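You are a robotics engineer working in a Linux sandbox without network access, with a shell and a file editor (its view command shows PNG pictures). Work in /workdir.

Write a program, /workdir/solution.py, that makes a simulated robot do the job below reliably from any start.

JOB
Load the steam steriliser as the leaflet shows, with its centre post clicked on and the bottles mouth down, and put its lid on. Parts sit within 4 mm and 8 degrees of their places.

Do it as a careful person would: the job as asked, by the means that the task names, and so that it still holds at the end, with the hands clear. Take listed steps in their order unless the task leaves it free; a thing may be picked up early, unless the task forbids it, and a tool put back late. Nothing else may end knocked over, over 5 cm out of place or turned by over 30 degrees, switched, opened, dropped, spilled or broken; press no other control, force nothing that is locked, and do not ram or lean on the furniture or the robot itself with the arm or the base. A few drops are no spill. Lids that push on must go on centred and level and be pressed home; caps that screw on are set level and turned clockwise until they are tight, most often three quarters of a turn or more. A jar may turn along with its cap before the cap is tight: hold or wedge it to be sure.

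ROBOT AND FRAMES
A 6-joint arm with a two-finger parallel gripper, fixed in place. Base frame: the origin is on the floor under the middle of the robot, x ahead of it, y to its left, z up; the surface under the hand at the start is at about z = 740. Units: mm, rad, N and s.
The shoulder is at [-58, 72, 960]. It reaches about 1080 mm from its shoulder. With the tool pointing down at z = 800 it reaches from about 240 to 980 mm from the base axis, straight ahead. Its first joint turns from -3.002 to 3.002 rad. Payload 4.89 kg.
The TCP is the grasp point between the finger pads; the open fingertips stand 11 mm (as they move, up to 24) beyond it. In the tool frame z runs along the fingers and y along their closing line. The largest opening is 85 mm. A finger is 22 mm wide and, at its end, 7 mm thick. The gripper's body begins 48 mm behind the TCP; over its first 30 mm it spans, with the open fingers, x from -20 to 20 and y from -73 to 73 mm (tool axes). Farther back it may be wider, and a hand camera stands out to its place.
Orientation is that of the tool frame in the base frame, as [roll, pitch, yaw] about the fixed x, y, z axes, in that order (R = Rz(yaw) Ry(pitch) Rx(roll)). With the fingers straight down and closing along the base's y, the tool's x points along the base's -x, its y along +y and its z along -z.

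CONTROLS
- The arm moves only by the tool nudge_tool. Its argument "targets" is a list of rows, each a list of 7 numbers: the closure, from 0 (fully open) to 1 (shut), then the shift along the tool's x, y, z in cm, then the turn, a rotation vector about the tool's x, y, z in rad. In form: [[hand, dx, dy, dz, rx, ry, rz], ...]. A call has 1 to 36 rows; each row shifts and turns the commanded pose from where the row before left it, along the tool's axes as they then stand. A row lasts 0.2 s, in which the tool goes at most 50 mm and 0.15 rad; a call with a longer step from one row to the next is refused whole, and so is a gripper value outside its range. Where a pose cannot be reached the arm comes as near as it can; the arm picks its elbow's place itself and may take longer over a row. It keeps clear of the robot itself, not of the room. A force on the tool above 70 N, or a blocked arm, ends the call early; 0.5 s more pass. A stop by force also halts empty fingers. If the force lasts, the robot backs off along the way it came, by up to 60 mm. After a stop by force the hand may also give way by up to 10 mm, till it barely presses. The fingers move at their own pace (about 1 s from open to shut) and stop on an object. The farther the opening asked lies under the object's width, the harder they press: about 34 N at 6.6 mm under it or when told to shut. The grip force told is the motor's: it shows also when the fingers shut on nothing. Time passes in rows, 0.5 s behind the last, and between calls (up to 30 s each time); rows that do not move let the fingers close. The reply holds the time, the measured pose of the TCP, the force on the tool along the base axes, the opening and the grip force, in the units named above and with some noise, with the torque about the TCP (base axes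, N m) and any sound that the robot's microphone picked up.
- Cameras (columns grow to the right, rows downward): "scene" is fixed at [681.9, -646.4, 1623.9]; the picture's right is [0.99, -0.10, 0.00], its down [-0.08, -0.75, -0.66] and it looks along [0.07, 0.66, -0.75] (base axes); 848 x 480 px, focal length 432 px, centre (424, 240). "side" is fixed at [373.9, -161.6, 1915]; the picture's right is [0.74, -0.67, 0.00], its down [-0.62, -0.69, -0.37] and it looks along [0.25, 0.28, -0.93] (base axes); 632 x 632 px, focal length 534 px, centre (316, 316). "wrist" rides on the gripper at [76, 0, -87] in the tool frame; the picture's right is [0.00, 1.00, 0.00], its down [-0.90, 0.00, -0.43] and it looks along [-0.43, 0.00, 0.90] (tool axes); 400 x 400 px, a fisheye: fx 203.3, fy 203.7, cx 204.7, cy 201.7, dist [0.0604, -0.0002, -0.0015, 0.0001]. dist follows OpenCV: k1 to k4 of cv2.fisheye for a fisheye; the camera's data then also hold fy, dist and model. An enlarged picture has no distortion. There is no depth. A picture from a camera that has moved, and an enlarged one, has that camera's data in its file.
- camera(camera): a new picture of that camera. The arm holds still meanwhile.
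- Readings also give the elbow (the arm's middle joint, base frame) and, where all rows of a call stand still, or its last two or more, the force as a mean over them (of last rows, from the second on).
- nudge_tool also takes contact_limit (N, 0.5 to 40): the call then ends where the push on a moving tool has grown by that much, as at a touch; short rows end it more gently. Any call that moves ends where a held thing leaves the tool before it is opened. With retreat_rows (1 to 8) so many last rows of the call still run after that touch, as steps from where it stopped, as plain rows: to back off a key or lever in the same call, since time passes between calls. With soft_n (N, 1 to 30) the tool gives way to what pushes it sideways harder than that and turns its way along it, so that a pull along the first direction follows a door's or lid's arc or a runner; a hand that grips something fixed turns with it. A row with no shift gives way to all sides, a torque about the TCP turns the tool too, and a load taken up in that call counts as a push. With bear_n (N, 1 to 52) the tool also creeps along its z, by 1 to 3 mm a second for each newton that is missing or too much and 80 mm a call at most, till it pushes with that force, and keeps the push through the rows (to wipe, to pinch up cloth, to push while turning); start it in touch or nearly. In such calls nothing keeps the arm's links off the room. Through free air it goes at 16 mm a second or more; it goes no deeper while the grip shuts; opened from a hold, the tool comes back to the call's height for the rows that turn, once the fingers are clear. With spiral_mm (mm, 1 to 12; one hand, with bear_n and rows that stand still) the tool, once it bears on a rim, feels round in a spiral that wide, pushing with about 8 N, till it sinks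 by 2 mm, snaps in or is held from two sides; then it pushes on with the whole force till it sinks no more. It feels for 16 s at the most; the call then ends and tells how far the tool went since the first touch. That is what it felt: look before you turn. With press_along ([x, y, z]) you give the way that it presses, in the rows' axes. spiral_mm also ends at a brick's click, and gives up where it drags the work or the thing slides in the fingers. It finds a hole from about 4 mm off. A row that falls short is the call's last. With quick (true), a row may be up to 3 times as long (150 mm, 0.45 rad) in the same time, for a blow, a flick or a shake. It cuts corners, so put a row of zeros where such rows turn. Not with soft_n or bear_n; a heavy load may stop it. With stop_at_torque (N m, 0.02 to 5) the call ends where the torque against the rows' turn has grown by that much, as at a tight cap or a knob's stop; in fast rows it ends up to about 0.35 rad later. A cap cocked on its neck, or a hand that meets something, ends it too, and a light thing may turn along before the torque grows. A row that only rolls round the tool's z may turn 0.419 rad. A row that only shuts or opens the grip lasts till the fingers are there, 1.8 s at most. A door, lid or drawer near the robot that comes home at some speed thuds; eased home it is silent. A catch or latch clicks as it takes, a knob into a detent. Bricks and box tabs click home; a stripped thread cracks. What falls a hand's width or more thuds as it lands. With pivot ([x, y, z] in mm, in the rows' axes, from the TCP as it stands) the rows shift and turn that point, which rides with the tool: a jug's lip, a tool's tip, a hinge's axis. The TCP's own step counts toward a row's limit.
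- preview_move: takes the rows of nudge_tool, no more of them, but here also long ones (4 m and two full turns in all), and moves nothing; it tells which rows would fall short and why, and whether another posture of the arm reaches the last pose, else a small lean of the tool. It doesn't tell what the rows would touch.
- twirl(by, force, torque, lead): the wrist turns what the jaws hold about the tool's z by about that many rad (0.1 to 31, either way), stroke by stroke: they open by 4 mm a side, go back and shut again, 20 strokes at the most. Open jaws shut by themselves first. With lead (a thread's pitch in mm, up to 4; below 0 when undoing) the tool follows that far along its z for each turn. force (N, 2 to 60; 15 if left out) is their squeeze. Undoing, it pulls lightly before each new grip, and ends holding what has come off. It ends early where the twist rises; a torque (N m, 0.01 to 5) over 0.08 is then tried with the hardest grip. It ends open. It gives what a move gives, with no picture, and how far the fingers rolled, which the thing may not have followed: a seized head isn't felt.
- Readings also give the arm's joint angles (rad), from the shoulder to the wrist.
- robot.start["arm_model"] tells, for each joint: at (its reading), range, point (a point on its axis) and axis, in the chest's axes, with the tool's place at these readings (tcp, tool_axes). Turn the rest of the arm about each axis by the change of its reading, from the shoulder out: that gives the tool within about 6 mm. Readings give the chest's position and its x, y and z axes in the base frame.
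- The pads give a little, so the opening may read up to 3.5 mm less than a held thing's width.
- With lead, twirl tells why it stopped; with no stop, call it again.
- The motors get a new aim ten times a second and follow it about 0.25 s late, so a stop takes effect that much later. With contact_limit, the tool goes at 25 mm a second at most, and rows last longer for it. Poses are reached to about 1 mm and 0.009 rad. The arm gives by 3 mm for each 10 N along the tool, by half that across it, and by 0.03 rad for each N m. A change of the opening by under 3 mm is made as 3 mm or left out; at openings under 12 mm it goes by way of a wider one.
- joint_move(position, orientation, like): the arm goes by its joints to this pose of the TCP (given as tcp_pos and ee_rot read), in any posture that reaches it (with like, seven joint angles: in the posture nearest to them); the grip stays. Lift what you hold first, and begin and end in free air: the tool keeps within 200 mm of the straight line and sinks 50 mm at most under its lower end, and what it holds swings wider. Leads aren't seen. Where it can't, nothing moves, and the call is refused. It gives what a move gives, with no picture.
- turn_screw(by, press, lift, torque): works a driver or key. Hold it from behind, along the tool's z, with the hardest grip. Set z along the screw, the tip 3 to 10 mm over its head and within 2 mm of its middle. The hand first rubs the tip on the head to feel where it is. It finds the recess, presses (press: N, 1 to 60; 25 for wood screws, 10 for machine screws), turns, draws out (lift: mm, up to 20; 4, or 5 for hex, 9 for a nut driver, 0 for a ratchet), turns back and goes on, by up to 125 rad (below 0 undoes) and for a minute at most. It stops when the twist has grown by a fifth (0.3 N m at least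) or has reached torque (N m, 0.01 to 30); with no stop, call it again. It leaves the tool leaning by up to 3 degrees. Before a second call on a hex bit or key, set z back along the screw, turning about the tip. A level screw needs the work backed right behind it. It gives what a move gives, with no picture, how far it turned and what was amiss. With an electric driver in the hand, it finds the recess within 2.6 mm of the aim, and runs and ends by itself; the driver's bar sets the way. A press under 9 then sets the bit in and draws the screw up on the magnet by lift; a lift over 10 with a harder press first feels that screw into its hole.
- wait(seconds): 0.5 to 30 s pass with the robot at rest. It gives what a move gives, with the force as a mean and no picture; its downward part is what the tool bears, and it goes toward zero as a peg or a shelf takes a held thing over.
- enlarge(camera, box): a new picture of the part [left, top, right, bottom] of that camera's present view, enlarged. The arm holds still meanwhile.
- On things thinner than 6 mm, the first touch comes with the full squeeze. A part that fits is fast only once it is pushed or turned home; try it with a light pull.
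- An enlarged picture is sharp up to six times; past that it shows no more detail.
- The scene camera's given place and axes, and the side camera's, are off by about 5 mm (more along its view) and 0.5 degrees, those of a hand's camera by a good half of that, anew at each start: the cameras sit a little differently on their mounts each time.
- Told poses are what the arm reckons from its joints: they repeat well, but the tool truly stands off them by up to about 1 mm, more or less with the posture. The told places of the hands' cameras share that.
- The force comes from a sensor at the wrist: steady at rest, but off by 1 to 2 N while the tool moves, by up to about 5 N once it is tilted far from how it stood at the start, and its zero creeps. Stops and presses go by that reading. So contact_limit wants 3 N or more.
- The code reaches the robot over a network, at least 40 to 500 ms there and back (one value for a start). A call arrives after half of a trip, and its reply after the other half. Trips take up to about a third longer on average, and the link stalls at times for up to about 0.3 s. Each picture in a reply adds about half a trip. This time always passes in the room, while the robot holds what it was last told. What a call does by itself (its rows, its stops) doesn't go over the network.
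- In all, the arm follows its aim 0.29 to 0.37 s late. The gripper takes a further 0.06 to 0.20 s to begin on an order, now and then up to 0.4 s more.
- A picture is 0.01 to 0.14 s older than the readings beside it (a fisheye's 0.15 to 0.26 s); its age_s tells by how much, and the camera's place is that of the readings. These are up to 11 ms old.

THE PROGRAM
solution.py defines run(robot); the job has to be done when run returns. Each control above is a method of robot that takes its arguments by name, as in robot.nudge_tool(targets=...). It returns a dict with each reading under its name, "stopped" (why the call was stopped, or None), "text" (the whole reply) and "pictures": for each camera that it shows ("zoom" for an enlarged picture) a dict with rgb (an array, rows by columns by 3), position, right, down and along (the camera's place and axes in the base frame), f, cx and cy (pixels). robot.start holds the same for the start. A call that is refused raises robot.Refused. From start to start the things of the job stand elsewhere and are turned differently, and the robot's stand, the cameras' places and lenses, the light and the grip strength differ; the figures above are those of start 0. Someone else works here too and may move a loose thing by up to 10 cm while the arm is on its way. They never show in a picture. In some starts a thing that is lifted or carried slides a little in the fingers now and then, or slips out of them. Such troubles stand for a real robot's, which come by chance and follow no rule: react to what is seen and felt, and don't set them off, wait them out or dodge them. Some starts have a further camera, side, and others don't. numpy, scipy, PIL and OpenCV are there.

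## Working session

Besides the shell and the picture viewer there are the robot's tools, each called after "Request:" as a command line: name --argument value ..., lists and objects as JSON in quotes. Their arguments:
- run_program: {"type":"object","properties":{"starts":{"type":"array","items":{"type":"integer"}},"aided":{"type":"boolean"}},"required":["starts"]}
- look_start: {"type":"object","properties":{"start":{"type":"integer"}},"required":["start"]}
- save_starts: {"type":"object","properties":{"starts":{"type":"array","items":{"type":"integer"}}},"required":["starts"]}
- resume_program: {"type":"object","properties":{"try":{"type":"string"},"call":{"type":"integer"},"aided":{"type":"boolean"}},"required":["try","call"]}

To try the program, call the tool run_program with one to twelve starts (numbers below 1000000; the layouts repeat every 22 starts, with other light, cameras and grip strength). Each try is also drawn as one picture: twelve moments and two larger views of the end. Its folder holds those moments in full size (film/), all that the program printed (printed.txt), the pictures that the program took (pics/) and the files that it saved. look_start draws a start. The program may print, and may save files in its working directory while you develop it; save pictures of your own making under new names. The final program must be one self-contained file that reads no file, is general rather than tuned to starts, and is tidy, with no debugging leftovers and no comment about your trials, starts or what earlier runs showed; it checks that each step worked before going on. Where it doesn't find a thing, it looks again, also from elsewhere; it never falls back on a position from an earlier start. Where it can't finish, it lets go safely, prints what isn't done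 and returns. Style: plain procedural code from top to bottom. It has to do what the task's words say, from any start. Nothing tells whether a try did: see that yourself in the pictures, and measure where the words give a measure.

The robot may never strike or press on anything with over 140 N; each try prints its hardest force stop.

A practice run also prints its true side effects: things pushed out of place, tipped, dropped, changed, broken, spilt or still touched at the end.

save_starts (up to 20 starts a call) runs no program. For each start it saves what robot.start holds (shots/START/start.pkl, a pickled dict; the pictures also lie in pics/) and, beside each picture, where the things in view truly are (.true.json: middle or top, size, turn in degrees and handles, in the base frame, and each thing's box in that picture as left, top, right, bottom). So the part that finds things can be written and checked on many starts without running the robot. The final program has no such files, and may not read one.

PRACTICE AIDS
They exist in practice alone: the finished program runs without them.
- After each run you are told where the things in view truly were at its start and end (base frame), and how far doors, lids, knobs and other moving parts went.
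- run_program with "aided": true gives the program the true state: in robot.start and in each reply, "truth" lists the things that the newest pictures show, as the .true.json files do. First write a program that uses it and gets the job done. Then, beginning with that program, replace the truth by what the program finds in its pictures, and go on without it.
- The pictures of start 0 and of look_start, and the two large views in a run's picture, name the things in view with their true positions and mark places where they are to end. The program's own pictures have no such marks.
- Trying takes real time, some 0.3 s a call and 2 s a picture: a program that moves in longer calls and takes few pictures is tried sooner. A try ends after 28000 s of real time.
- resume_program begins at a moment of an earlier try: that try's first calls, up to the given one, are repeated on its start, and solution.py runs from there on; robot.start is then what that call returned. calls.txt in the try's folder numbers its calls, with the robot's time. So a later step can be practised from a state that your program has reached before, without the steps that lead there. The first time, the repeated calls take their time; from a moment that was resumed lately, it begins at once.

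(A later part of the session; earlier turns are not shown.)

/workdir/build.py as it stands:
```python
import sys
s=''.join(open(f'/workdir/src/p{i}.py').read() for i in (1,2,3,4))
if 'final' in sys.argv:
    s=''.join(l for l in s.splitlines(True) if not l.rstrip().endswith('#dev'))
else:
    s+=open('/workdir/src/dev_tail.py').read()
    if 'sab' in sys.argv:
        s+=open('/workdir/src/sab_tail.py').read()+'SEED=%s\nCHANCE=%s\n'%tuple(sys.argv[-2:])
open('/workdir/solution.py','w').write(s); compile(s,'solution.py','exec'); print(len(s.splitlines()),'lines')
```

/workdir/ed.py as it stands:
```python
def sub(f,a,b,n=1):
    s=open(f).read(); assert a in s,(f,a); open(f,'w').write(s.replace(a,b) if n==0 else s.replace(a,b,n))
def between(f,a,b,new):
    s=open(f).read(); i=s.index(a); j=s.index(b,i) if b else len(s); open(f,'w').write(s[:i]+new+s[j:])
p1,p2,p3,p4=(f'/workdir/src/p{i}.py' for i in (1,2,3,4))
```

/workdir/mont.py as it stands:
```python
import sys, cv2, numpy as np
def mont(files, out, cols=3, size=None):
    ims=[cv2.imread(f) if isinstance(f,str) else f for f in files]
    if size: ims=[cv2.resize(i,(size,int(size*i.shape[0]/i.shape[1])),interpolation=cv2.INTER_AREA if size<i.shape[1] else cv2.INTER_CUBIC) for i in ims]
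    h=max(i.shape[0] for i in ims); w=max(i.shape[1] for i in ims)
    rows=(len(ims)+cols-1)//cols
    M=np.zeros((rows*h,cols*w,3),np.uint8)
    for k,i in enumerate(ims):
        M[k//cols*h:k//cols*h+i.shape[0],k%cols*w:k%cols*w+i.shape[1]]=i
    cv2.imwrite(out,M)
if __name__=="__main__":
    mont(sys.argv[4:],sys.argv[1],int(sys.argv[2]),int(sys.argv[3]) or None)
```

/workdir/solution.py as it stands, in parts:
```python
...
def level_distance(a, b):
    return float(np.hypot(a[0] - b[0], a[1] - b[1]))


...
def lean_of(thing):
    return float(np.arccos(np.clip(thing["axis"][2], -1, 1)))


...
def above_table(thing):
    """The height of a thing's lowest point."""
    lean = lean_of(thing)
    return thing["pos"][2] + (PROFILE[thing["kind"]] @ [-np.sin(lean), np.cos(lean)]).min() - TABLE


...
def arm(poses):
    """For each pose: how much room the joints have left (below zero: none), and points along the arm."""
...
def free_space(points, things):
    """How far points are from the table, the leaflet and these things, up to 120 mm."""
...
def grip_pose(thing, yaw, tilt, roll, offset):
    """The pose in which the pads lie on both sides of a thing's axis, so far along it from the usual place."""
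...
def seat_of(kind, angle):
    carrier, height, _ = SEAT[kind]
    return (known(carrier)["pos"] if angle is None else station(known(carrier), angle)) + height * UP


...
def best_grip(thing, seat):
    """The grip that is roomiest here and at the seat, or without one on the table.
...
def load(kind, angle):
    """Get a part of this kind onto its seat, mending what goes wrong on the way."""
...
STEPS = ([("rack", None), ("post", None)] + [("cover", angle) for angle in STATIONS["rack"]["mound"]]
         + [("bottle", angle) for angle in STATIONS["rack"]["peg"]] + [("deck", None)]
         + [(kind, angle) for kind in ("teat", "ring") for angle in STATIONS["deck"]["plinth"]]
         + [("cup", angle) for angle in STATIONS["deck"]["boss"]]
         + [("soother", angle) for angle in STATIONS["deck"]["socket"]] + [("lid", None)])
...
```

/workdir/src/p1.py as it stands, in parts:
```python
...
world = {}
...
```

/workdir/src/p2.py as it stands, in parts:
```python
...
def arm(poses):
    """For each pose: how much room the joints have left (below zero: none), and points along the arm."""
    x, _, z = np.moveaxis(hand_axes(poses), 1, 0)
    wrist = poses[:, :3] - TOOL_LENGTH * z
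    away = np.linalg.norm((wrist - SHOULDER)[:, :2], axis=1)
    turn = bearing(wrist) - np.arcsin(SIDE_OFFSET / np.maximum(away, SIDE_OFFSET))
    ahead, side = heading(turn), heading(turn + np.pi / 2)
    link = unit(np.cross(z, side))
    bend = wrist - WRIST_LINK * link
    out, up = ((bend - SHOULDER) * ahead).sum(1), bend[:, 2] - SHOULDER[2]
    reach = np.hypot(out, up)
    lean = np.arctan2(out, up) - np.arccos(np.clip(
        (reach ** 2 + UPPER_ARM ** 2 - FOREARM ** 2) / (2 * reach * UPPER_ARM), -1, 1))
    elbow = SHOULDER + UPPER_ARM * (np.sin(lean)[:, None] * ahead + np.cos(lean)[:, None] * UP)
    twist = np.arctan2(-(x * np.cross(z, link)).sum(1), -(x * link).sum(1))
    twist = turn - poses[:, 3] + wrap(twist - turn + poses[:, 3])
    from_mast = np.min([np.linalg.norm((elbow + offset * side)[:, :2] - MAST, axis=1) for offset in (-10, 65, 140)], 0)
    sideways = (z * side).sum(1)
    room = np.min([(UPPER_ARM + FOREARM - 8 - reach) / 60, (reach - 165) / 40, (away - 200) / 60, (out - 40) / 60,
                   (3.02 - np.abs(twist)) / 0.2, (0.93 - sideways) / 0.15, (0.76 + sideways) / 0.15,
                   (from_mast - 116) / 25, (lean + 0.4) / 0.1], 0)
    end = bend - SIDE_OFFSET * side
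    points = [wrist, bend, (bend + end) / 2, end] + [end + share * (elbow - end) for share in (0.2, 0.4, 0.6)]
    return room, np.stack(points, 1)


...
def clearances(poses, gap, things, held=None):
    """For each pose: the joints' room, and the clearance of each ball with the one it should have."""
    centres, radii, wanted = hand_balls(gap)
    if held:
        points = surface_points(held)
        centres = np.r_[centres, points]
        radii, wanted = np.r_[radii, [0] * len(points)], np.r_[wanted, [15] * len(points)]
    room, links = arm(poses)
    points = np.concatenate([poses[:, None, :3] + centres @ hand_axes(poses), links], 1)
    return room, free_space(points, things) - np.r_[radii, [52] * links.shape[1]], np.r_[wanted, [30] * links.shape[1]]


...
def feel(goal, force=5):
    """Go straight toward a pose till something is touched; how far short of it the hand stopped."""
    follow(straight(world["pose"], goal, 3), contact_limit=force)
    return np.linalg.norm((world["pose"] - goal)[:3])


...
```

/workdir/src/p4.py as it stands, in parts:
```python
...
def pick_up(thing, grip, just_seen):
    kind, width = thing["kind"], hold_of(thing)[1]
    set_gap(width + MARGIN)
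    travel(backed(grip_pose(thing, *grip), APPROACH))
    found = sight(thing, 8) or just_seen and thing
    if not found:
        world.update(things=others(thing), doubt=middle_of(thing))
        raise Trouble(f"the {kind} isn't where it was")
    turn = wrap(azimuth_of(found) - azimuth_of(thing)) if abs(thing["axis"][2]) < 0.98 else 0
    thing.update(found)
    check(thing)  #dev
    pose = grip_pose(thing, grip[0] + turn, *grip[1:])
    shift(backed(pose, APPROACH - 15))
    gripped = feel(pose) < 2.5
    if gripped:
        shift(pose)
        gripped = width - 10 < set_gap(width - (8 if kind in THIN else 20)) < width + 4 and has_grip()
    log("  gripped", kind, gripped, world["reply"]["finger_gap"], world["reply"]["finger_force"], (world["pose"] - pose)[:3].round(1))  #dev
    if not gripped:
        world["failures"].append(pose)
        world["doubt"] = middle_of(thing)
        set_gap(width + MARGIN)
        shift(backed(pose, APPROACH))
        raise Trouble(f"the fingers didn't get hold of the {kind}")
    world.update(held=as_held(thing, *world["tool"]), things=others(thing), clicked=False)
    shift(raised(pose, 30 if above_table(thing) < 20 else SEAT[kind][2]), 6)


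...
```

```bash
cd /workdir; python3 build.py >/dev/null; timeout 280 python3 t28.py ring teat cup soother > tmp/before.txt 2>&1 & 
cd /workdir; sleep 5; python3 - <<'EOF'
from ed import *
sub(p2,'''    points = [wrist, bend, (bend + end) / 2, end] + [end + share * (elbow - end) for share in (0.2, 0.4, 0.6)]
    return room, np.stack(points, 1)
''','''    housings = [wrist, wrist - 25 * z, bend, bend - 25 * link, (bend + end) / 2, end - 25 * side]
    forearm = [end + share * (elbow - end) for share in (-0.07, 0.05, 0.2, 0.4, 0.6)]
    return room, np.stack(housings + forearm, 1)
''')
sub(p4,'''    gripped = feel(pose) < 2.5
''','''    gripped = feel(pose) < 2.5 and "leant on" not in world["reply"]["text"]
''')
EOF
python3 build.py; timeout 280 python3 t28.py ring teat cup soother > tmp/after.txt 2>&1; wait; cat tmp/before.txt; echo; cat tmp/after.txt; head -c 1200 t30.py
```

```text
1888 lines
ring 104 {'U30': 4, 'U0': 6, 'pU0': 1, 'U40': 1} 16s
ring 180 {'U60': 10, 'pU60': 2} 115s
teat 113 {'lU10': 5, 'pU10': 3, 'U10': 1, 'U30': 2, 'X(380,28)': 1} 35s
cup 97 {'U10': 3, 'U0': 6, 'U30': 2, 'pU10': 1} 16s
cup 180 {'lU0': 12} 97s

ring 104 {'U30': 4, 'U0': 6, 'pU0': 1, 'U40': 1} 16s
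ring 180 {'U60': 10, 'pU60': 2} 118s
teat 113 {'lU10': 7, 'pU10': 1, 'U10': 1, 'U30': 1, 'X(322,99)': 1, 'X(356,19)': 1} 38s
cup 97 {'lU0': 4, 'pU10': 1, 'U0': 2, 'U30': 2, 'U10': 2, 'X(362,37)': 1} 31s
# for a fallen part on an empty table: can it be stood up, by azimuth off the bearing and distance
import sys,time; args=sys.argv[1:]; sys.argv=['x']
exec(open('kv.py').read().split("if __name__")[0])
W=pickle.load(open('tmp/w13.pkl','rb')); world.update(W,held=None,reply={'finger_gap':85},failures=[])
base=[t for t in W['things'] if 'placed' in t or t['kind']=='lid']
world['spots']+= [p+50*h for p in world['spots'][2:] for h in heading(np.arange(6)*np.pi/3)]
print([int(level_distance(s,SHOULDER)) for s,_,_ in roomy_spots(30,base)[::13]])
for kind in args:
  lean=RESTS[kind][0]
  for d in (420,560,720):
    out=[]
    for az in range(-180,180,45):
        b=bearing(W['centre'])-0.75
        t=resting(kind,SHOULDER+d*heading(b),leaning(np.radians(lean),b+np.radians(az))); t['pick-ups']=5
        world['things']=base+[t]
        cost,grip=best_grip(t,None)
        out.append('%5.1f'%min(cost,99))
    print(kind,d,' '.join(out),flush=True)
```

```bash
cd /workdir; cat > t34.py <<'EOF'
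# replan logged grips with the present model: worst cost per kind and least clearance of the arm's links
import sys,glob,pickle,collections; sys.path.insert(0,'/workdir')
from solution import *
done=set(); R=collections.defaultdict(list)
for f in sorted(glob.glob('runs/*/kept.pkl'))[::-1]:
    s=int(f.split('start')[1].split('/')[0])%22
    if int(f[5:8])<13 or s in done or s%2!=int(sys.argv[1]): continue
    K=pickle.load(open(f,'rb')); seen=set()
    if not any(k['thing'] and k['thing']['kind']=='lid' for k in K): continue
    done.add(s)
    for k in K:
        th=k['thing']
        if k['tag']!='sight' or not th or k['held'] or th['kind'] in('base','rack') or above_table(th)>3 or 'pick-ups' in th or (lean_of(th)>0.1 and th['kind']!='post'): continue
        key=(th['kind'],tuple((th['pos']//30)))
        if key in seen: continue
        seen.add(key)
        world.update(things=k['things'],leaflet=k['leaflet'],failures=[],held=None)
        t=min((t for t in k['things'] if t['kind']==th['kind']),key=lambda t:level_distance(t['pos'],th['pos']))
        n=sum(o['kind']==t['kind'] and 'placed' in o for o in k['things'])
        ang=[a for kk,a in STEPS if kk==t['kind']][n]
        cost,grip=best_grip(t,seat_of(t['kind'],ang))
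        c=np.nan if grip is None else free_space(arm(grip_pose(t,*grip)[None])[1][0],k['things']).min()-52
        R[t['kind']].append((round(float(cost),1),s,round(float(c)) if grip else -1))
print(sorted(done))
for kind,v in R.items(): print(kind,len(v),'worst cost',sorted(v)[-3:],'least clear',sorted(x[2] for x in v)[:4])
EOF
timeout 570 python3 t34.py 0 > tmp/o0.txt 2>&1 & timeout 570 python3 t34.py 1 > tmp/o1.txt 2>&1; wait; cat tmp/o0.txt tmp/o1.txt
```

```text
[0, 2, 4, 6, 8, 10, 12, 14, 16, 18, 20]
post 18 worst cost [(2.2, 6, 68), (2.4, 4, 68), (3.8, 20, 61)] least clear [45, 48, 61, 64]
cover 39 worst cost [(1.0, 6, 68), (1.1, 12, 68), (1.6, 14, 63)] least clear [63, 68, 68, 68]
bottle 35 worst cost [(0.2, 20, 68), (0.3, 8, 68), (0.6, 20, 68)] least clear [60, 68, 68, 68]
deck 14 worst cost [(0.1, 16, 68), (0.1, 18, 68), (0.1, 20, 68)] least clear [68, 68, 68, 68]
teat 34 worst cost [(0.6, 6, 19), (0.7, 16, 18), (1.0, 20, 25)] least clear [18, 19, 25, 29]
ring 37 worst cost [(1.7, 6, 68), (1.8, 20, 68), (2.5, 4, 65)] least clear [11, 17, 21, 26]
cup 13 worst cost [(1.0, 20, 25), (1.1, 4, 1), (1.4, 0, 7)] least clear [1, 7, 12, 25]
soother 23 worst cost [(1.3, 2, 27), (1.7, 20, 7), (2.1, 4, 26)] least clear [7, 8, 21, 21]
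lid 14 worst cost [(4.3, 8, 68), (4.7, 2, 62), (4.9, 20, 68)] least clear [61, 62, 68, 68]
[1, 3, 5, 7, 9, 11, 13, 15, 17, 19, 21]
post 14 worst cost [(2.0, 5, 68), (2.1, 1, 68), (5.2, 7, 64)] least clear [34, 38, 50, 63]
cover 37 worst cost [(1.1, 3, 68), (1.2, 19, 68), (1.6, 13, 68)] least clear [68, 68, 68, 68]
bottle 36 worst cost [(0.2, 21, 68), (0.2, 21, 68), (0.2, 21, 68)] least clear [68, 68, 68, 68]
deck 14 worst cost [(0.1, 15, 68), (0.1, 17, 68), (0.1, 21, 68)] least clear [68, 68, 68, 68]
teat 35 worst cost [(0.1, 11, 62), (0.5, 15, 68), (1.0, 9, 68)] least clear [42, 42, 55, 62]
ring 34 worst cost [(1.1, 13, 68), (1.4, 5, 68), (2.6, 7, 6)] least clear [6, 13, 19, 19]
cup 12 worst cost [(1.0, 15, 24), (1.3, 7, 14), (2.5, 3, 10)] least clear [10, 14, 20, 24]
soother 24 worst cost [(1.2, 7, 29), (1.4, 11, 68), (1.9, 21, 68)] least clear [15, 17, 20, 24]
lid 14 worst cost [(3.2, 11, 67), (4.0, 7, 68), (4.1, 9, 68)] least clear [67, 68, 68, 68]
```

```bash
cd /workdir; python3 - <<'EOF'
from ed import *
sub(p2,'''    return room, free_space(points, things) - np.r_[radii, [52] * links.shape[1]], np.r_[wanted, [30] * links.shape[1]]
''','''    radii, wanted = np.r_[radii, [LINK_RADIUS] * links.shape[1]], np.r_[wanted, [28] * links.shape[1]]
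    return room, free_space(points, things) - radii, wanted
''')
sub(p2,'''GAPS = ''','''LINK_RADIUS = 58.0
GAPS = ''')
EOF
python3 build.py; timeout 570 python3 t34.py 0 > tmp/o0.txt 2>&1 & cd /workdir; timeout 570 python3 t34.py 1 > tmp/o1.txt 2>&1; wait; cat tmp/o0.txt tmp/o1.txt
```

```text
1890 lines
[0, 2, 4, 6, 8, 10, 12, 14, 16, 18, 20]
post 18 worst cost [(2.2, 6, 68), (2.4, 4, 68), (3.8, 20, 61)] least clear [45, 48, 61, 64]
cover 39 worst cost [(1.0, 6, 68), (1.1, 12, 68), (1.6, 14, 63)] least clear [63, 68, 68, 68]
bottle 35 worst cost [(0.2, 20, 68), (0.3, 8, 68), (0.6, 20, 68)] least clear [60, 68, 68, 68]
deck 14 worst cost [(0.1, 16, 68), (0.1, 18, 68), (0.1, 20, 68)] least clear [68, 68, 68, 68]
teat 34 worst cost [(0.8, 6, 19), (0.9, 16, 34), (1.2, 20, 25)] least clear [19, 25, 29, 34]
ring 37 worst cost [(1.7, 6, 68), (1.8, 20, 68), (2.5, 4, 65)] least clear [17, 26, 29, 32]
cup 13 worst cost [(1.3, 4, 12), (1.3, 4, 15), (1.6, 0, 26)] least clear [12, 15, 26, 26]
soother 23 worst cost [(1.3, 2, 27), (2.1, 4, 26), (2.4, 20, 15)] least clear [15, 21, 21, 25]
lid 14 worst cost [(4.3, 8, 68), (4.7, 2, 62), (4.9, 20, 68)] least clear [61, 62, 68, 68]
[1, 3, 5, 7, 9, 11, 13, 15, 17, 19, 21]
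post 14 worst cost [(2.0, 5, 68), (2.1, 1, 68), (5.2, 7, 64)] least clear [34, 38, 50, 63]
cover 37 worst cost [(1.1, 3, 68), (1.2, 19, 68), (1.6, 13, 68)] least clear [68, 68, 68, 68]
bottle 36 worst cost [(0.2, 21, 68), (0.2, 21, 68), (0.2, 21, 68)] least clear [68, 68, 68, 68]
deck 14 worst cost [(0.1, 15, 68), (0.1, 17, 68), (0.1, 21, 68)] least clear [68, 68, 68, 68]
teat 35 worst cost [(0.1, 11, 62), (0.5, 15, 68), (1.0, 9, 68)] least clear [42, 42, 55, 62]
ring 34 worst cost [(1.2, 11, 23), (1.4, 5, 68), (3.0, 7, 21)] least clear [19, 21, 23, 32]
cup 12 worst cost [(1.1, 15, 24), (1.6, 7, 14), (2.6, 3, 29)] least clear [14, 20, 24, 27]
soother 24 worst cost [(1.2, 7, 29), (1.4, 11, 68), (1.9, 21, 68)] least clear [20, 24, 24, 24]
lid 14 worst cost [(3.2, 11, 67), (4.0, 7, 68), (4.1, 9, 68)] least clear [67, 68, 68, 68]
```

```bash
cd /workdir; cat runs/01[5-9]*/log.txt runs/02*/log.txt | grep NOTE | sed -E 's/^ *NOTE [0-9.]+ //; s/-?[0-9]+(\.[0-9]+)?/N/g' | cut -c1-130 | sort | uniq -c | sort -rn | head -40; python3 build.py final; python3 tmp/lint.py; awk 'length>120' solution.py; cp solution.py tmp/final_v2.py
```

```text
     35 heard: thud
     29 heard: snap
     18 the tool went since the first touch: [N, N, N]
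     14 stopped in row N: the held thing left the tool
     10 the forearm leant on something, up to N N
      4 the tool went since the first touch: [N, N, N]; stopped in row N: it sank and bears again, or is held from two sides
      3 out of reach, approached as far as the arm can: row N (row N: the arm would meet the robot's body; short by N mm and N rad)
      2 heard: thud, thud
      1 heard: thud; stopped in row N: the held thing left the tool
1810 lines
unused top {'run'}
```

Request:
run_program --starts '[1002,1003,1004,1005,1006,1007,1008,1009,1010,1011]'

```text
start 1002: the program ran to its end; ended at 1023 s after 381 calls; force stops 0; side effects: none; picture: runs/025_start1002/film.png
truly, at the start (base frame, mm): steriliser base middle [581.0, 147.0, 772.0], turned -45.0 degrees; bottle rack middle [347.0, 349.0, 763.0], turned -41.0 degrees; teat deck middle [660.0, -115.0, 756.0], turned -52.0 degrees; steriliser lid middle [1092.0, 56.0, 845.0], turned 127.0 degrees; washed bottle middle [620.0, 397.0, 793.0], turned 163.0 degrees; washed cover middle [218.0, 213.0, 764.0], turned -176.0 degrees; washed teat middle [417.0, 66.0, 758.0], turned 130.0 degrees; washed ring middle [848.0, 34.0, 750.0], turned -142.0 degrees; washed bottle middle [480.0, 491.0, 793.0], turned -161.0 degrees; washed cover middle [277.0, 611.0, 764.0], turned -109.0 degrees; washed teat middle [786.0, 85.0, 758.0], turned 64.0 degrees; washed ring middle [856.0, -96.0, 750.0], turned -45.0 degrees; washed bottle middle [479.0, 640.0, 793.0], turned -107.0 degrees; washed cover middle [572.0, 588.0, 764.0], turned -47.0 degrees; washed teat middle [479.0, -16.0, 758.0], turned -67.0 degrees; washed ring middle [757.0, 220.0, 750.0], turned 126.0 degrees
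truly, at the end (base frame, mm): steriliser base middle [581.0, 147.0, 772.0], turned -45.0 degrees; bottle rack middle [579.0, 147.0, 813.0], turned -75.0 degrees; teat deck middle [579.0, 147.0, 922.0], turned -74.0 degrees; steriliser lid middle [581.0, 146.0, 897.0], turned 131.0 degrees; washed bottle middle [563.0, 88.0, 847.0], turned 152.0 degrees; washed cover middle [520.0, 132.0, 818.0], turned -64.0 degrees; washed teat middle [535.0, 189.0, 944.0], turned 141.0 degrees; washed ring middle [638.0, 165.0, 922.0], turned -129.0 degrees; washed bottle middle [638.0, 162.0, 847.0], turned 165.0 degrees; washed cover middle [622.0, 104.0, 818.0], turned -48.0 degrees; washed teat middle [564.0, 88.0, 944.0], turned 68.0 degrees; washed ring middle [536.0, 189.0, 922.0], turned -61.0 degrees; washed bottle middle [535.0, 191.0, 847.0], turned -157.0 degrees; washed cover middle [595.0, 206.0, 818.0], turned -172.0 degrees; washed teat middle [638.0, 164.0, 944.0], turned -51.0 degrees; washed ring middle [565.0, 87.0, 922.0], turned 157.0 degrees
The steriliser is loaded and its lid is on.

start 1003: the program ran to its end; ended at 1333 s after 433 calls; force stops 0; side effects: none; picture: runs/025_start1003/film.png
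truly, at the start (base frame, mm): steriliser base middle [693.0, 229.0, 772.0], turned -48.0 degrees; bottle rack middle [398.0, 322.0, 763.0], turned -122.0 degrees; teat deck middle [832.0, -25.0, 756.0], turned -47.0 degrees; steriliser lid middle [1075.0, 85.0, 845.0], turned 159.0 degrees; washed bottle middle [488.0, 486.0, 793.0], turned 117.0 degrees; washed cover middle [289.0, 444.0, 764.0], turned -94.0 degrees; washed teat middle [544.0, 118.0, 758.0], turned 131.0 degrees; washed ring middle [956.0, -216.0, 750.0], turned -88.0 degrees; washed bottle middle [562.0, 605.0, 793.0], turned -155.0 degrees; washed cover middle [182.0, 518.0, 764.0], turned 14.0 degrees; washed teat middle [642.0, -48.0, 758.0], turned 19.0 degrees; washed ring middle [1001.0, -111.0, 750.0], turned 170.0 degrees; washed bottle middle [486.0, 658.0, 793.0], turned -150.0 degrees; washed cover middle [311.0, 542.0, 764.0], turned -48.0 degrees; washed teat middle [592.0, 48.0, 758.0], turned 177.0 degrees; washed ring middle [872.0, 153.0, 750.0], turned -33.0 degrees
truly, at the end (base frame, mm): steriliser base middle [693.0, 229.0, 772.0], turned -48.0 degrees; bottle rack middle [694.0, 228.0, 813.0], turned -142.0 degrees; teat deck middle [694.0, 228.0, 922.0], turned -20.0 degrees; steriliser lid middle [693.0, 228.0, 897.0], turned 174.0 degrees; washed bottle middle [632.0, 218.0, 847.0], turned 89.0 degrees; washed cover middle [673.0, 171.0, 818.0], turned -88.0 degrees; washed teat middle [634.0, 217.0, 944.0], turned 137.0 degrees; washed ring middle [633.0, 217.0, 922.0], turned -54.0 degrees; washed bottle middle [716.0, 284.0, 847.0], turned 178.0 degrees; washed cover middle [756.0, 236.0, 818.0], turned 2.0 degrees; washed teat middle [732.0, 180.0, 944.0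], turned 38.0 degrees; washed ring middle [731.0, 180.0, 922.0], turned 162.0 degrees; washed bottle middle [731.0, 180.0, 847.0], turned 132.0 degrees; washed cover middle [657.0, 274.0, 818.0], turned -163.0 degrees; washed teat middle [715.0, 285.0, 944.0], turned -165.0 degrees; washed ring middle [715.0, 285.0, 922.0], turned 71.0 degrees
the soother isn't where it was; trying again
The steriliser is loaded and its lid is on.

start 1004: the program ran to its end; ended at 1316 s after 412 calls; force stops 0; side effects: none; picture: runs/025_start1004/film.png
truly, at the start (base frame, mm): steriliser base middle [511.0, 143.0, 772.0], turned -48.0 degrees; bottle rack middle [192.0, 323.0, 763.0], turned 134.0 degrees; teat deck middle [635.0, -103.0, 756.0], turned -46.0 degrees; steriliser lid middle [1003.0, 73.0, 845.0], turned -1.0 degrees; washed bottle middle [444.0, 322.0, 793.0], turned 97.0 degrees; washed cover middle [221.0, 662.0, 764.0], turned -97.0 degrees; washed teat middle [330.0, 79.0, 758.0], turned -63.0 degrees; washed ring middle [709.0, -307.0, 750.0], turned 49.0 degrees; washed bottle middle [387.0, 399.0, 793.0], turned 160.0 degrees; washed cover middle [454.0, 696.0, 764.0], turned 69.0 degrees; washed teat middle [377.0, 21.0, 758.0], turned 28.0 degrees; washed ring middle [818.0, -208.0, 750.0], turned -177.0 degrees; washed bottle middle [410.0, 544.0, 793.0], turned -125.0 degrees; washed cover middle [279.0, 202.0, 764.0], turned 143.0 degrees; washed teat middle [427.0, -26.0, 758.0], turned -66.0 degrees; washed ring middle [709.0, 107.0, 750.0], turned 106.0 degrees
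truly, at the end (base frame, mm): steriliser base middle [511.0, 143.0, 772.0], turned -48.0 degrees; bottle rack middle [512.0, 143.0, 813.0], turned 99.0 degrees; teat deck middle [512.0, 143.0, 922.0], turned -21.0 degrees; steriliser lid middle [510.0, 144.0, 897.0], turned -18.0 degrees; washed bottle middle [549.0, 96.0, 847.0], turned 53.0 degrees; washed cover middle [474.0, 192.0, 818.0], turned 137.0 degrees; washed teat middle [551.0, 95.0, 944.0], turned -64.0 degrees; washed ring middle [534.0, 201.0, 922.0], turned 128.0 degrees; washed bottle middle [533.0, 200.0, 847.0], turned 133.0 degrees; washed cover middle [492.0, 86.0, 818.0], turned 73.0 degrees; washed teat middle [452.0, 134.0, 944.0], turned 41.0 degrees; washed ring middle [453.0, 135.0, 922.0], turned -142.0 degrees; washed bottle middle [451.0, 134.0, 847.0], turned -163.0 degrees; washed cover middle [572.0, 155.0, 818.0], turned 164.0 degrees; washed teat middle [534.0, 201.0, 944.0], turned -40.0 degrees; washed ring middle [550.0, 96.0, 922.0], turned 63.0 degrees
the hand ran into something; trying again
The steriliser is loaded and its lid is on.

start 1005: the program ran to its end; ended at 1011 s after 377 calls; force stops 0; side effects: none; picture: runs/025_start1005/film.png
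truly, at the start (base frame, mm): steriliser base middle [594.0, 170.0, 772.0], turned -45.0 degrees; bottle rack middle [361.0, 283.0, 763.0], turned -35.0 degrees; teat deck middle [677.0, -98.0, 756.0], turned -26.0 degrees; steriliser lid middle [986.0, -18.0, 845.0], turned 135.0 degrees; washed bottle middle [530.0, 460.0, 793.0], turned 135.0 degrees; washed cover middle [163.0, 431.0, 764.0], turned -93.0 degrees; washed teat middle [414.0, 57.0, 758.0], turned -53.0 degrees; washed ring middle [788.0, -307.0, 750.0], turned -137.0 degrees; washed bottle middle [468.0, 522.0, 793.0], turned -175.0 degrees; washed cover middle [264.0, 541.0, 764.0], turned -134.0 degrees; washed teat middle [231.0, 210.0, 758.0], turned 128.0 degrees; washed ring middle [913.0, -226.0, 750.0], turned 158.0 degrees; washed bottle middle [406.0, 584.0, 793.0], turned -125.0 degrees; washed cover middle [305.0, 454.0, 764.0], turned -168.0 degrees; washed teat middle [544.0, -4.0, 758.0], turned 1.0 degrees; washed ring middle [772.0, 223.0, 750.0], turned 163.0 degrees
truly, at the end (base frame, mm): steriliser base middle [594.0, 170.0, 772.0], turned -45.0 degrees; bottle rack middle [594.0, 170.0, 813.0], turned -60.0 degrees; teat deck middle [595.0, 170.0, 922.0], turned 62.0 degrees; steriliser lid middle [593.0, 171.0, 897.0], turned 155.0 degrees; washed bottle middle [593.0, 109.0, 847.0], turned 132.0 degrees; washed cover middle [594.0, 230.0, 818.0], turned 101.0 degrees; washed teat middle [596.0, 109.0, 944.0], turned -50.0 degrees; washed ring middle [541.0, 200.0, 922.0], turned -127.0 degrees; washed bottle middle [540.0, 200.0, 847.0], turned 137.0 degrees; washed cover middle [541.0, 140.0, 818.0], turned -171.0 degrees; washed teat middle [647.0, 202.0, 944.0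], turned 94.0 degrees; washed ring middle [596.0, 110.0, 922.0], turned -116.0 degrees; washed bottle middle [647.0, 200.0, 847.0], turned 180.0 degrees; washed cover middle [647.0, 139.0, 818.0], turned -83.0 degrees; washed teat middle [541.0, 199.0, 944.0], turned 26.0 degrees; washed ring middle [648.0, 202.0, 922.0], turned -180.0 degrees
The steriliser is loaded and its lid is on.

start 1006: the program ran to its end; ended at 1254 s after 436 calls; force stops 0; side effects: none; picture: runs/025_start1006/film.png
truly, at the start (base frame, mm): steriliser base middle [589.0, 155.0, 772.0], turned -42.0 degrees; bottle rack middle [345.0, 282.0, 763.0], turned -44.0 degrees; teat deck middle [680.0, -79.0, 756.0], turned 49.0 degrees; steriliser lid middle [1101.0, 59.0, 845.0], turned 101.0 degrees; washed bottle middle [435.0, 410.0, 793.0], turned 115.0 degrees; washed cover middle [206.0, 410.0, 764.0], turned 146.0 degrees; washed teat middle [523.0, 387.0, 758.0], turned 6.0 degrees; washed ring middle [904.0, -281.0, 750.0], turned 13.0 degrees; washed bottle middle [468.0, 516.0, 793.0], turned -152.0 degrees; washed cover middle [287.0, 486.0, 764.0], turned -43.0 degrees; washed teat middle [469.0, 30.0, 758.0], turned -88.0 degrees; washed ring middle [878.0, -106.0, 750.0], turned -120.0 degrees; washed bottle middle [407.0, 579.0, 793.0], turned -125.0 degrees; washed cover middle [378.0, 474.0, 764.0], turned 137.0 degrees; washed teat middle [409.0, 116.0, 758.0], turned 45.0 degrees; washed ring middle [726.0, 262.0, 750.0], turned 133.0 degrees
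truly, at the end (base frame, mm): steriliser base middle [589.0, 155.0, 772.0], turned -42.0 degrees; bottle rack middle [588.0, 154.0, 813.0], turned -73.0 degrees; teat deck middle [588.0, 154.0, 922.0], turned 48.0 degrees; steriliser lid middle [590.0, 155.0, 897.0], turned 117.0 degrees; washed bottle middle [543.0, 196.0, 847.0], turned 75.0 degrees; washed cover middle [529.0, 137.0, 818.0], turned 92.0 degrees; washed teat middle [646.0, 173.0, 944.0], turned -18.0 degrees; washed ring middle [576.0, 96.0, 922.0], turned 87.0 degrees; washed bottle middle [573.0, 95.0, 847.0], turned 167.0 degrees; washed cover middle [602.0, 213.0, 818.0], turned 154.0 degrees; washed teat middle [576.0, 95.0, 944.0], turned -81.0 degrees; washed ring middle [544.0, 195.0, 922.0], turned -143.0 degrees; washed bottle middle [645.0, 171.0, 847.0], turned -86.0 degrees; washed cover middle [631.0, 113.0, 818.0], turned -96.0 degrees; washed teat middle [544.0, 195.0, 944.0], turned 48.0 degrees; washed ring middle [646.0, 173.0, 922.0], turned 119.0 degrees
the bottle isn't where it was; trying again
the bottle isn't where it was; trying again
The steriliser is loaded and its lid is on.

start 1007: the program ran to its end; ended at 1233 s after 398 calls; force stops 0; side effects: none; picture: runs/025_start1007/film.png
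truly, at the start (base frame, mm): steriliser base middle [626.0, 239.0, 772.0], turned -43.0 degrees; bottle rack middle [353.0, 344.0, 763.0], turned -47.0 degrees; teat deck middle [788.0, -166.0, 756.0], turned -56.0 degrees; steriliser lid middle [1056.0, 164.0, 845.0], turned -24.0 degrees; washed bottle middle [588.0, 510.0, 793.0], turned 126.0 degrees; washed cover middle [149.0, 422.0, 764.0], turned 93.0 degrees; washed teat middle [552.0, 92.0, 758.0], turned 127.0 degrees; washed ring middle [831.0, 62.0, 750.0], turned 84.0 degrees; washed bottle middle [523.0, 590.0, 793.0], turned -167.0 degrees; washed cover middle [209.0, 520.0, 764.0], turned 29.0 degrees; washed teat middle [597.0, 17.0, 758.0], turned 135.0 degrees; washed ring middle [957.0, -2.0, 750.0], turned 36.0 degrees; washed bottle middle [509.0, 709.0, 793.0], turned -138.0 degrees; washed cover middle [365.0, 596.0, 764.0], turned 124.0 degrees; washed teat middle [432.0, 117.0, 758.0], turned 150.0 degrees; washed ring middle [704.0, -30.0, 750.0], turned -53.0 degrees
truly, at the end (base frame, mm): steriliser base middle [626.0, 239.0, 772.0], turned -43.0 degrees; bottle rack middle [625.0, 239.0, 813.0], turned -74.0 degrees; teat deck middle [624.0, 239.0, 922.0], turned -73.0 degrees; steriliser lid middle [627.0, 240.0, 897.0], turned -10.0 degrees; washed bottle middle [608.0, 180.0, 847.0], turned 107.0 degrees; washed cover middle [667.0, 196.0, 818.0], turned 143.0 degrees; washed teat middle [683.0, 257.0, 944.0], turned 139.0 degrees; washed ring middle [682.0, 257.0, 922.0], turned 103.0 degrees; washed bottle middle [580.0, 282.0, 847.0], turned 146.0 degrees; washed cover middle [639.0, 298.0, 818.0], turned -145.0 degrees; washed teat middle [610.0, 179.0, 944.0],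 turned 154.0 degrees; washed ring middle [611.0, 180.0, 922.0], turned 91.0 degrees; washed bottle middle [682.0, 256.0, 847.0], turned -172.0 degrees; washed cover middle [566.0, 222.0, 818.0], turned 76.0 degrees; washed teat middle [579.0, 280.0, 944.0], turned 165.0 degrees; washed ring middle [580.0, 280.0, 922.0], turned -73.0 degrees
The steriliser is loaded and its lid is on.

start 1008: the program ran to its end; ended at 1144 s after 388 calls; force stops 0; side effects: none; picture: runs/025_start1008/film.png
truly, at the start (base frame, mm): steriliser base middle [785.0, 206.0, 772.0], turned 136.0 degrees; bottle rack middle [427.0, 215.0, 763.0], turned 32.0 degrees; teat deck middle [826.0, -103.0, 756.0], turned -44.0 degrees; steriliser lid middle [1120.0, 2.0, 845.0], turned -45.0 degrees; washed bottle middle [659.0, 434.0, 793.0], turned 137.0 degrees; washed cover middle [240.0, 334.0, 764.0], turned 31.0 degrees; washed teat middle [556.0, 64.0, 758.0], turned -20.0 degrees; washed ring middle [957.0, -310.0, 750.0], turned -134.0 degrees; washed bottle middle [504.0, 404.0, 793.0], turned 156.0 degrees; washed cover middle [286.0, 513.0, 764.0], turned -25.0 degrees; washed teat middle [579.0, -3.0, 758.0], turned -42.0 degrees; washed ring middle [1007.0, -180.0, 750.0], turned -107.0 degrees; washed bottle middle [660.0, 572.0, 793.0], turned -164.0 degrees; washed cover middle [340.0, 382.0, 764.0], turned -63.0 degrees; washed teat middle [723.0, 16.0, 758.0], turned 116.0 degrees; washed ring middle [928.0, 124.0, 750.0], turned 133.0 degrees
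truly, at the end (base frame, mm): steriliser base middle [785.0, 206.0, 772.0], turned 136.0 degrees; bottle rack middle [785.0, 205.0, 813.0], turned 33.0 degrees; teat deck middle [785.0, 205.0, 922.0], turned 35.0 degrees; steriliser lid middle [786.0, 206.0, 897.0], turned -29.0 degrees; washed bottle middle [752.0, 255.0, 847.0], turned 92.0 degrees; washed cover middle [818.0, 154.0, 818.0], turned 93.0 degrees; washed teat middle [845.0, 210.0, 944.0], turned -10.0 degrees; washed ring middle [759.0, 149.0, 922.0], turned -72.0 degrees; washed bottle middle [756.0, 150.0, 847.0], turned 126.0 degrees; washed cover middle [724.0, 202.0, 818.0], turned -89.0 degrees; washed teat middle [759.0, 149.0, 944.0], turned -32.0 degrees; washed ring middle [845.0, 210.0, 922.0], turned -81.0 degrees; washed bottle middle [846.0, 207.0, 847.0], turned 167.0 degrees; washed cover middle [813.0, 259.0, 818.0], turned 127.0 degrees; washed teat middle [750.0, 255.0, 944.0], turned 135.0 degrees; washed ring middle [749.0, 255.0, 922.0], turned -163.0 degrees
The steriliser is loaded and its lid is on.

start 1009: the program ran to its end; ended at 1252 s after 440 calls; force stops 0; side effects: none; picture: runs/025_start1009/film.png
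truly, at the start (base frame, mm): steriliser base middle [665.0, 170.0, 772.0], turned -45.0 degrees; bottle rack middle [502.0, 329.0, 763.0], turned -135.0 degrees; teat deck middle [808.0, -9.0, 756.0], turned -52.0 degrees; steriliser lid middle [1089.0, 65.0, 845.0], turned -123.0 degrees; washed bottle middle [650.0, 401.0, 793.0], turned 138.0 degrees; washed cover middle [342.0, 246.0, 764.0], turned -87.0 degrees; washed teat middle [552.0, 36.0, 758.0], turned 163.0 degrees; washed ring middle [934.0, -222.0, 750.0], turned 2.0 degrees; washed bottle middle [600.0, 472.0, 793.0], turned -147.0 degrees; washed cover middle [277.0, 331.0, 764.0], turned 178.0 degrees; washed teat middle [441.0, 89.0, 758.0], turned 26.0 degrees; washed ring middle [889.0, -307.0, 750.0], turned -164.0 degrees; washed bottle middle [492.0, 530.0, 793.0], turned -101.0 degrees; washed cover middle [455.0, 624.0, 764.0], turned 50.0 degrees; washed teat middle [594.0, -37.0, 758.0], turned -39.0 degrees; washed ring middle [819.0, 283.0, 750.0], turned -22.0 degrees
truly, at the end (base frame, mm): steriliser base middle [665.0, 170.0, 772.0], turned -45.0 degrees; bottle rack middle [666.0, 169.0, 813.0], turned -142.0 degrees; teat deck middle [666.0, 169.0, 922.0], turned -21.0 degrees; steriliser lid middle [666.0, 170.0, 897.0], turned -111.0 degrees; washed bottle middle [702.0, 120.0, 847.0], turned 99.0 degrees; washed cover middle [626.0, 216.0, 818.0], turned 180.0 degrees; washed teat middle [687.0, 226.0, 944.0], turned -175.0 degrees; washed ring middle [704.0, 120.0, 922.0], turned -9.0 degrees; washed bottle middle [606.0, 159.0, 847.0], turned 173.0 degrees; washed cover middle [726.0, 178.0, 818.0], turned -103.0 degrees; washed teat middle [704.0, 121.0, 944.0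], turned 11.0 degrees; washed ring middle [687.0, 226.0, 922.0], turned -109.0 degrees; washed bottle middle [687.0, 225.0, 847.0], turned -132.0 degrees; washed cover middle [643.0, 112.0, 818.0], turned 49.0 degrees; washed teat middle [606.0, 159.0, 944.0], turned -20.0 degrees; washed ring middle [605.0, 159.0, 922.0], turned -26.0 degrees
the deck slipped out of the fingers; trying again
the teat isn't where it was; trying again
the ring slipped out of the fingers; trying again
The steriliser is loaded and its lid is on.

start 1010: the program ran to its end; ended at 1144 s after 411 calls; force stops 0; side effects: none; picture: runs/025_start1010/film.png
truly, at the start (base frame, mm): steriliser base middle [717.0, 270.0, 772.0], turned -44.0 degrees; bottle rack middle [476.0, 391.0, 763.0], turned -30.0 degrees; teat deck middle [795.0, 14.0, 756.0], turned -40.0 degrees; steriliser lid middle [1139.0, 113.0, 845.0], turned 157.0 degrees; washed bottle middle [616.0, 535.0, 793.0], turned 116.0 degrees; washed cover middle [323.0, 475.0, 764.0], turned 129.0 degrees; washed teat middle [508.0, 179.0, 758.0], turned 3.0 degrees; washed ring middle [936.0, -57.0, 750.0], turned 27.0 degrees; washed bottle middle [624.0, 677.0, 793.0], turned 169.0 degrees; washed cover middle [297.0, 583.0, 764.0], turned 101.0 degrees; washed teat middle [623.0, 123.0, 758.0], turned 99.0 degrees; washed ring middle [1039.0, -97.0, 750.0], turned -58.0 degrees; washed bottle middle [525.0, 591.0, 793.0], turned -144.0 degrees; washed cover middle [457.0, 738.0, 764.0], turned -139.0 degrees; washed teat middle [654.0, 429.0, 758.0], turned -121.0 degrees; washed ring middle [931.0, 203.0, 750.0], turned 46.0 degrees
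truly, at the end (base frame, mm): steriliser base middle [717.0, 270.0, 772.0], turned -44.0 degrees; bottle rack middle [716.0, 272.0, 813.0], turned -52.0 degrees; teat deck middle [717.0, 271.0, 922.0], turned -50.0 degrees; steriliser lid middle [718.0, 271.0, 897.0], turned 169.0 degrees; washed bottle middle [659.0, 294.0, 847.0], turned 99.0 degrees; washed cover middle [707.0, 332.0, 818.0], turned -10.0 degrees; washed teat middle [764.0, 311.0, 944.0], turned 11.0 degrees; washed ring middle [764.0, 312.0, 922.0], turned 56.0 degrees; washed bottle middle [725.0, 212.0, 847.0], turned 159.0 degrees; washed cover middle [774.0, 249.0, 818.0], turned -172.0 degrees; washed teat middle [660.0, 292.0, 944.0], turned 113.0 degrees; washed ring middle [727.0, 212.0, 922.0], turned 18.0 degrees; washed bottle middle [764.0, 310.0, 847.0], turned -172.0 degrees; washed cover middle [670.0, 234.0, 818.0], turned -158.0 degrees; washed teat middle [727.0, 212.0, 944.0], turned -120.0 degrees; washed ring middle [660.0, 293.0, 922.0], turned -8.0 degrees
the soother slipped out of the fingers; trying again
The steriliser is loaded and its lid is on.

start 1011: the program ran to its end; ended at 1005 s after 374 calls; force stops 0; side effects: none; picture: runs/025_start1011/film.png
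truly, at the start (base frame, mm): steriliser base middle [611.0, 119.0, 772.0], turned -45.0 degrees; bottle rack middle [440.0, 299.0, 763.0], turned -146.0 degrees; teat deck middle [697.0, -136.0, 756.0], turned -147.0 degrees; steriliser lid middle [1066.0, 58.0, 845.0], turned 20.0 degrees; washed bottle middle [610.0, 373.0, 793.0], turned 170.0 degrees; washed cover middle [229.0, 271.0, 764.0], turned 138.0 degrees; washed teat middle [460.0, 42.0, 758.0], turned -121.0 degrees; washed ring middle [804.0, -291.0, 750.0], turned -65.0 degrees; washed bottle middle [558.0, 442.0, 793.0], turned -142.0 degrees; washed cover middle [134.0, 387.0, 764.0], turned 62.0 degrees; washed teat middle [389.0, 105.0, 758.0], turned -91.0 degrees; washed ring middle [933.0, -101.0, 750.0], turned 20.0 degrees; washed bottle middle [495.0, 582.0, 793.0], turned -140.0 degrees; washed cover middle [294.0, 427.0, 764.0], turned 39.0 degrees; washed teat middle [526.0, -19.0, 758.0], turned 6.0 degrees; washed ring middle [813.0, 162.0, 750.0], turned 32.0 degrees
truly, at the end (base frame, mm): steriliser base middle [611.0, 119.0, 772.0], turned -45.0 degrees; bottle rack middle [610.0, 119.0, 813.0], turned 174.0 degrees; teat deck middle [610.0, 118.0, 922.0], turned -65.0 degrees; steriliser lid middle [612.0, 119.0, 897.0], turned 29.0 degrees; washed bottle middle [559.0, 155.0, 847.0], turned 115.0 degrees; washed cover middle [553.0, 94.0, 818.0], turned -149.0 degrees; washed teat middle [665.0, 144.0, 944.0], turned -115.0 degrees; washed ring middle [665.0, 144.0, 922.0], turned -29.0 degrees; washed bottle middle [602.0, 58.0, 847.0], turned -147.0 degrees; washed cover middle [617.0, 179.0, 818.0], turned -111.0 degrees; washed teat middle [560.0, 154.0, 944.0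], turned -87.0 degrees; washed ring middle [603.0, 58.0, 922.0], turned 93.0 degrees; washed bottle middle [665.0, 142.0, 847.0], turned -180.0 degrees; washed cover middle [659.0, 83.0, 818.0], turned 121.0 degrees; washed teat middle [603.0, 58.0, 944.0], turned 20.0 degrees; washed ring middle [560.0, 153.0, 922.0], turned 16.0 degrees
The steriliser is loaded and its lid is on.
```

```bash
cd /workdir; cat > chk.py <<'EOF'
# independent look at cup, soothers and post tip in the last pictures of unaided runs
import sys,glob,json,cv2; sys.path.insert(0,'/workdir')
from mont import mont
ims=[]
for d in sorted(glob.glob('runs/%s_*'%sys.argv[1])):
    z=sorted(glob.glob(d+'/pics/*_zoom.png'))
    for f in (z[-4],z[-3]):
        im=cv2.imread(f); im=cv2.resize(im,(300,300),interpolation=cv2.INTER_AREA); cv2.putText(im,d[-4:],(4,18),0,0.6,(0,255,255),2); ims.append(im)
mont(ims,'tmp/m.png',6)
EOF
python3 chk.py 025
```

```text
(no output)
```

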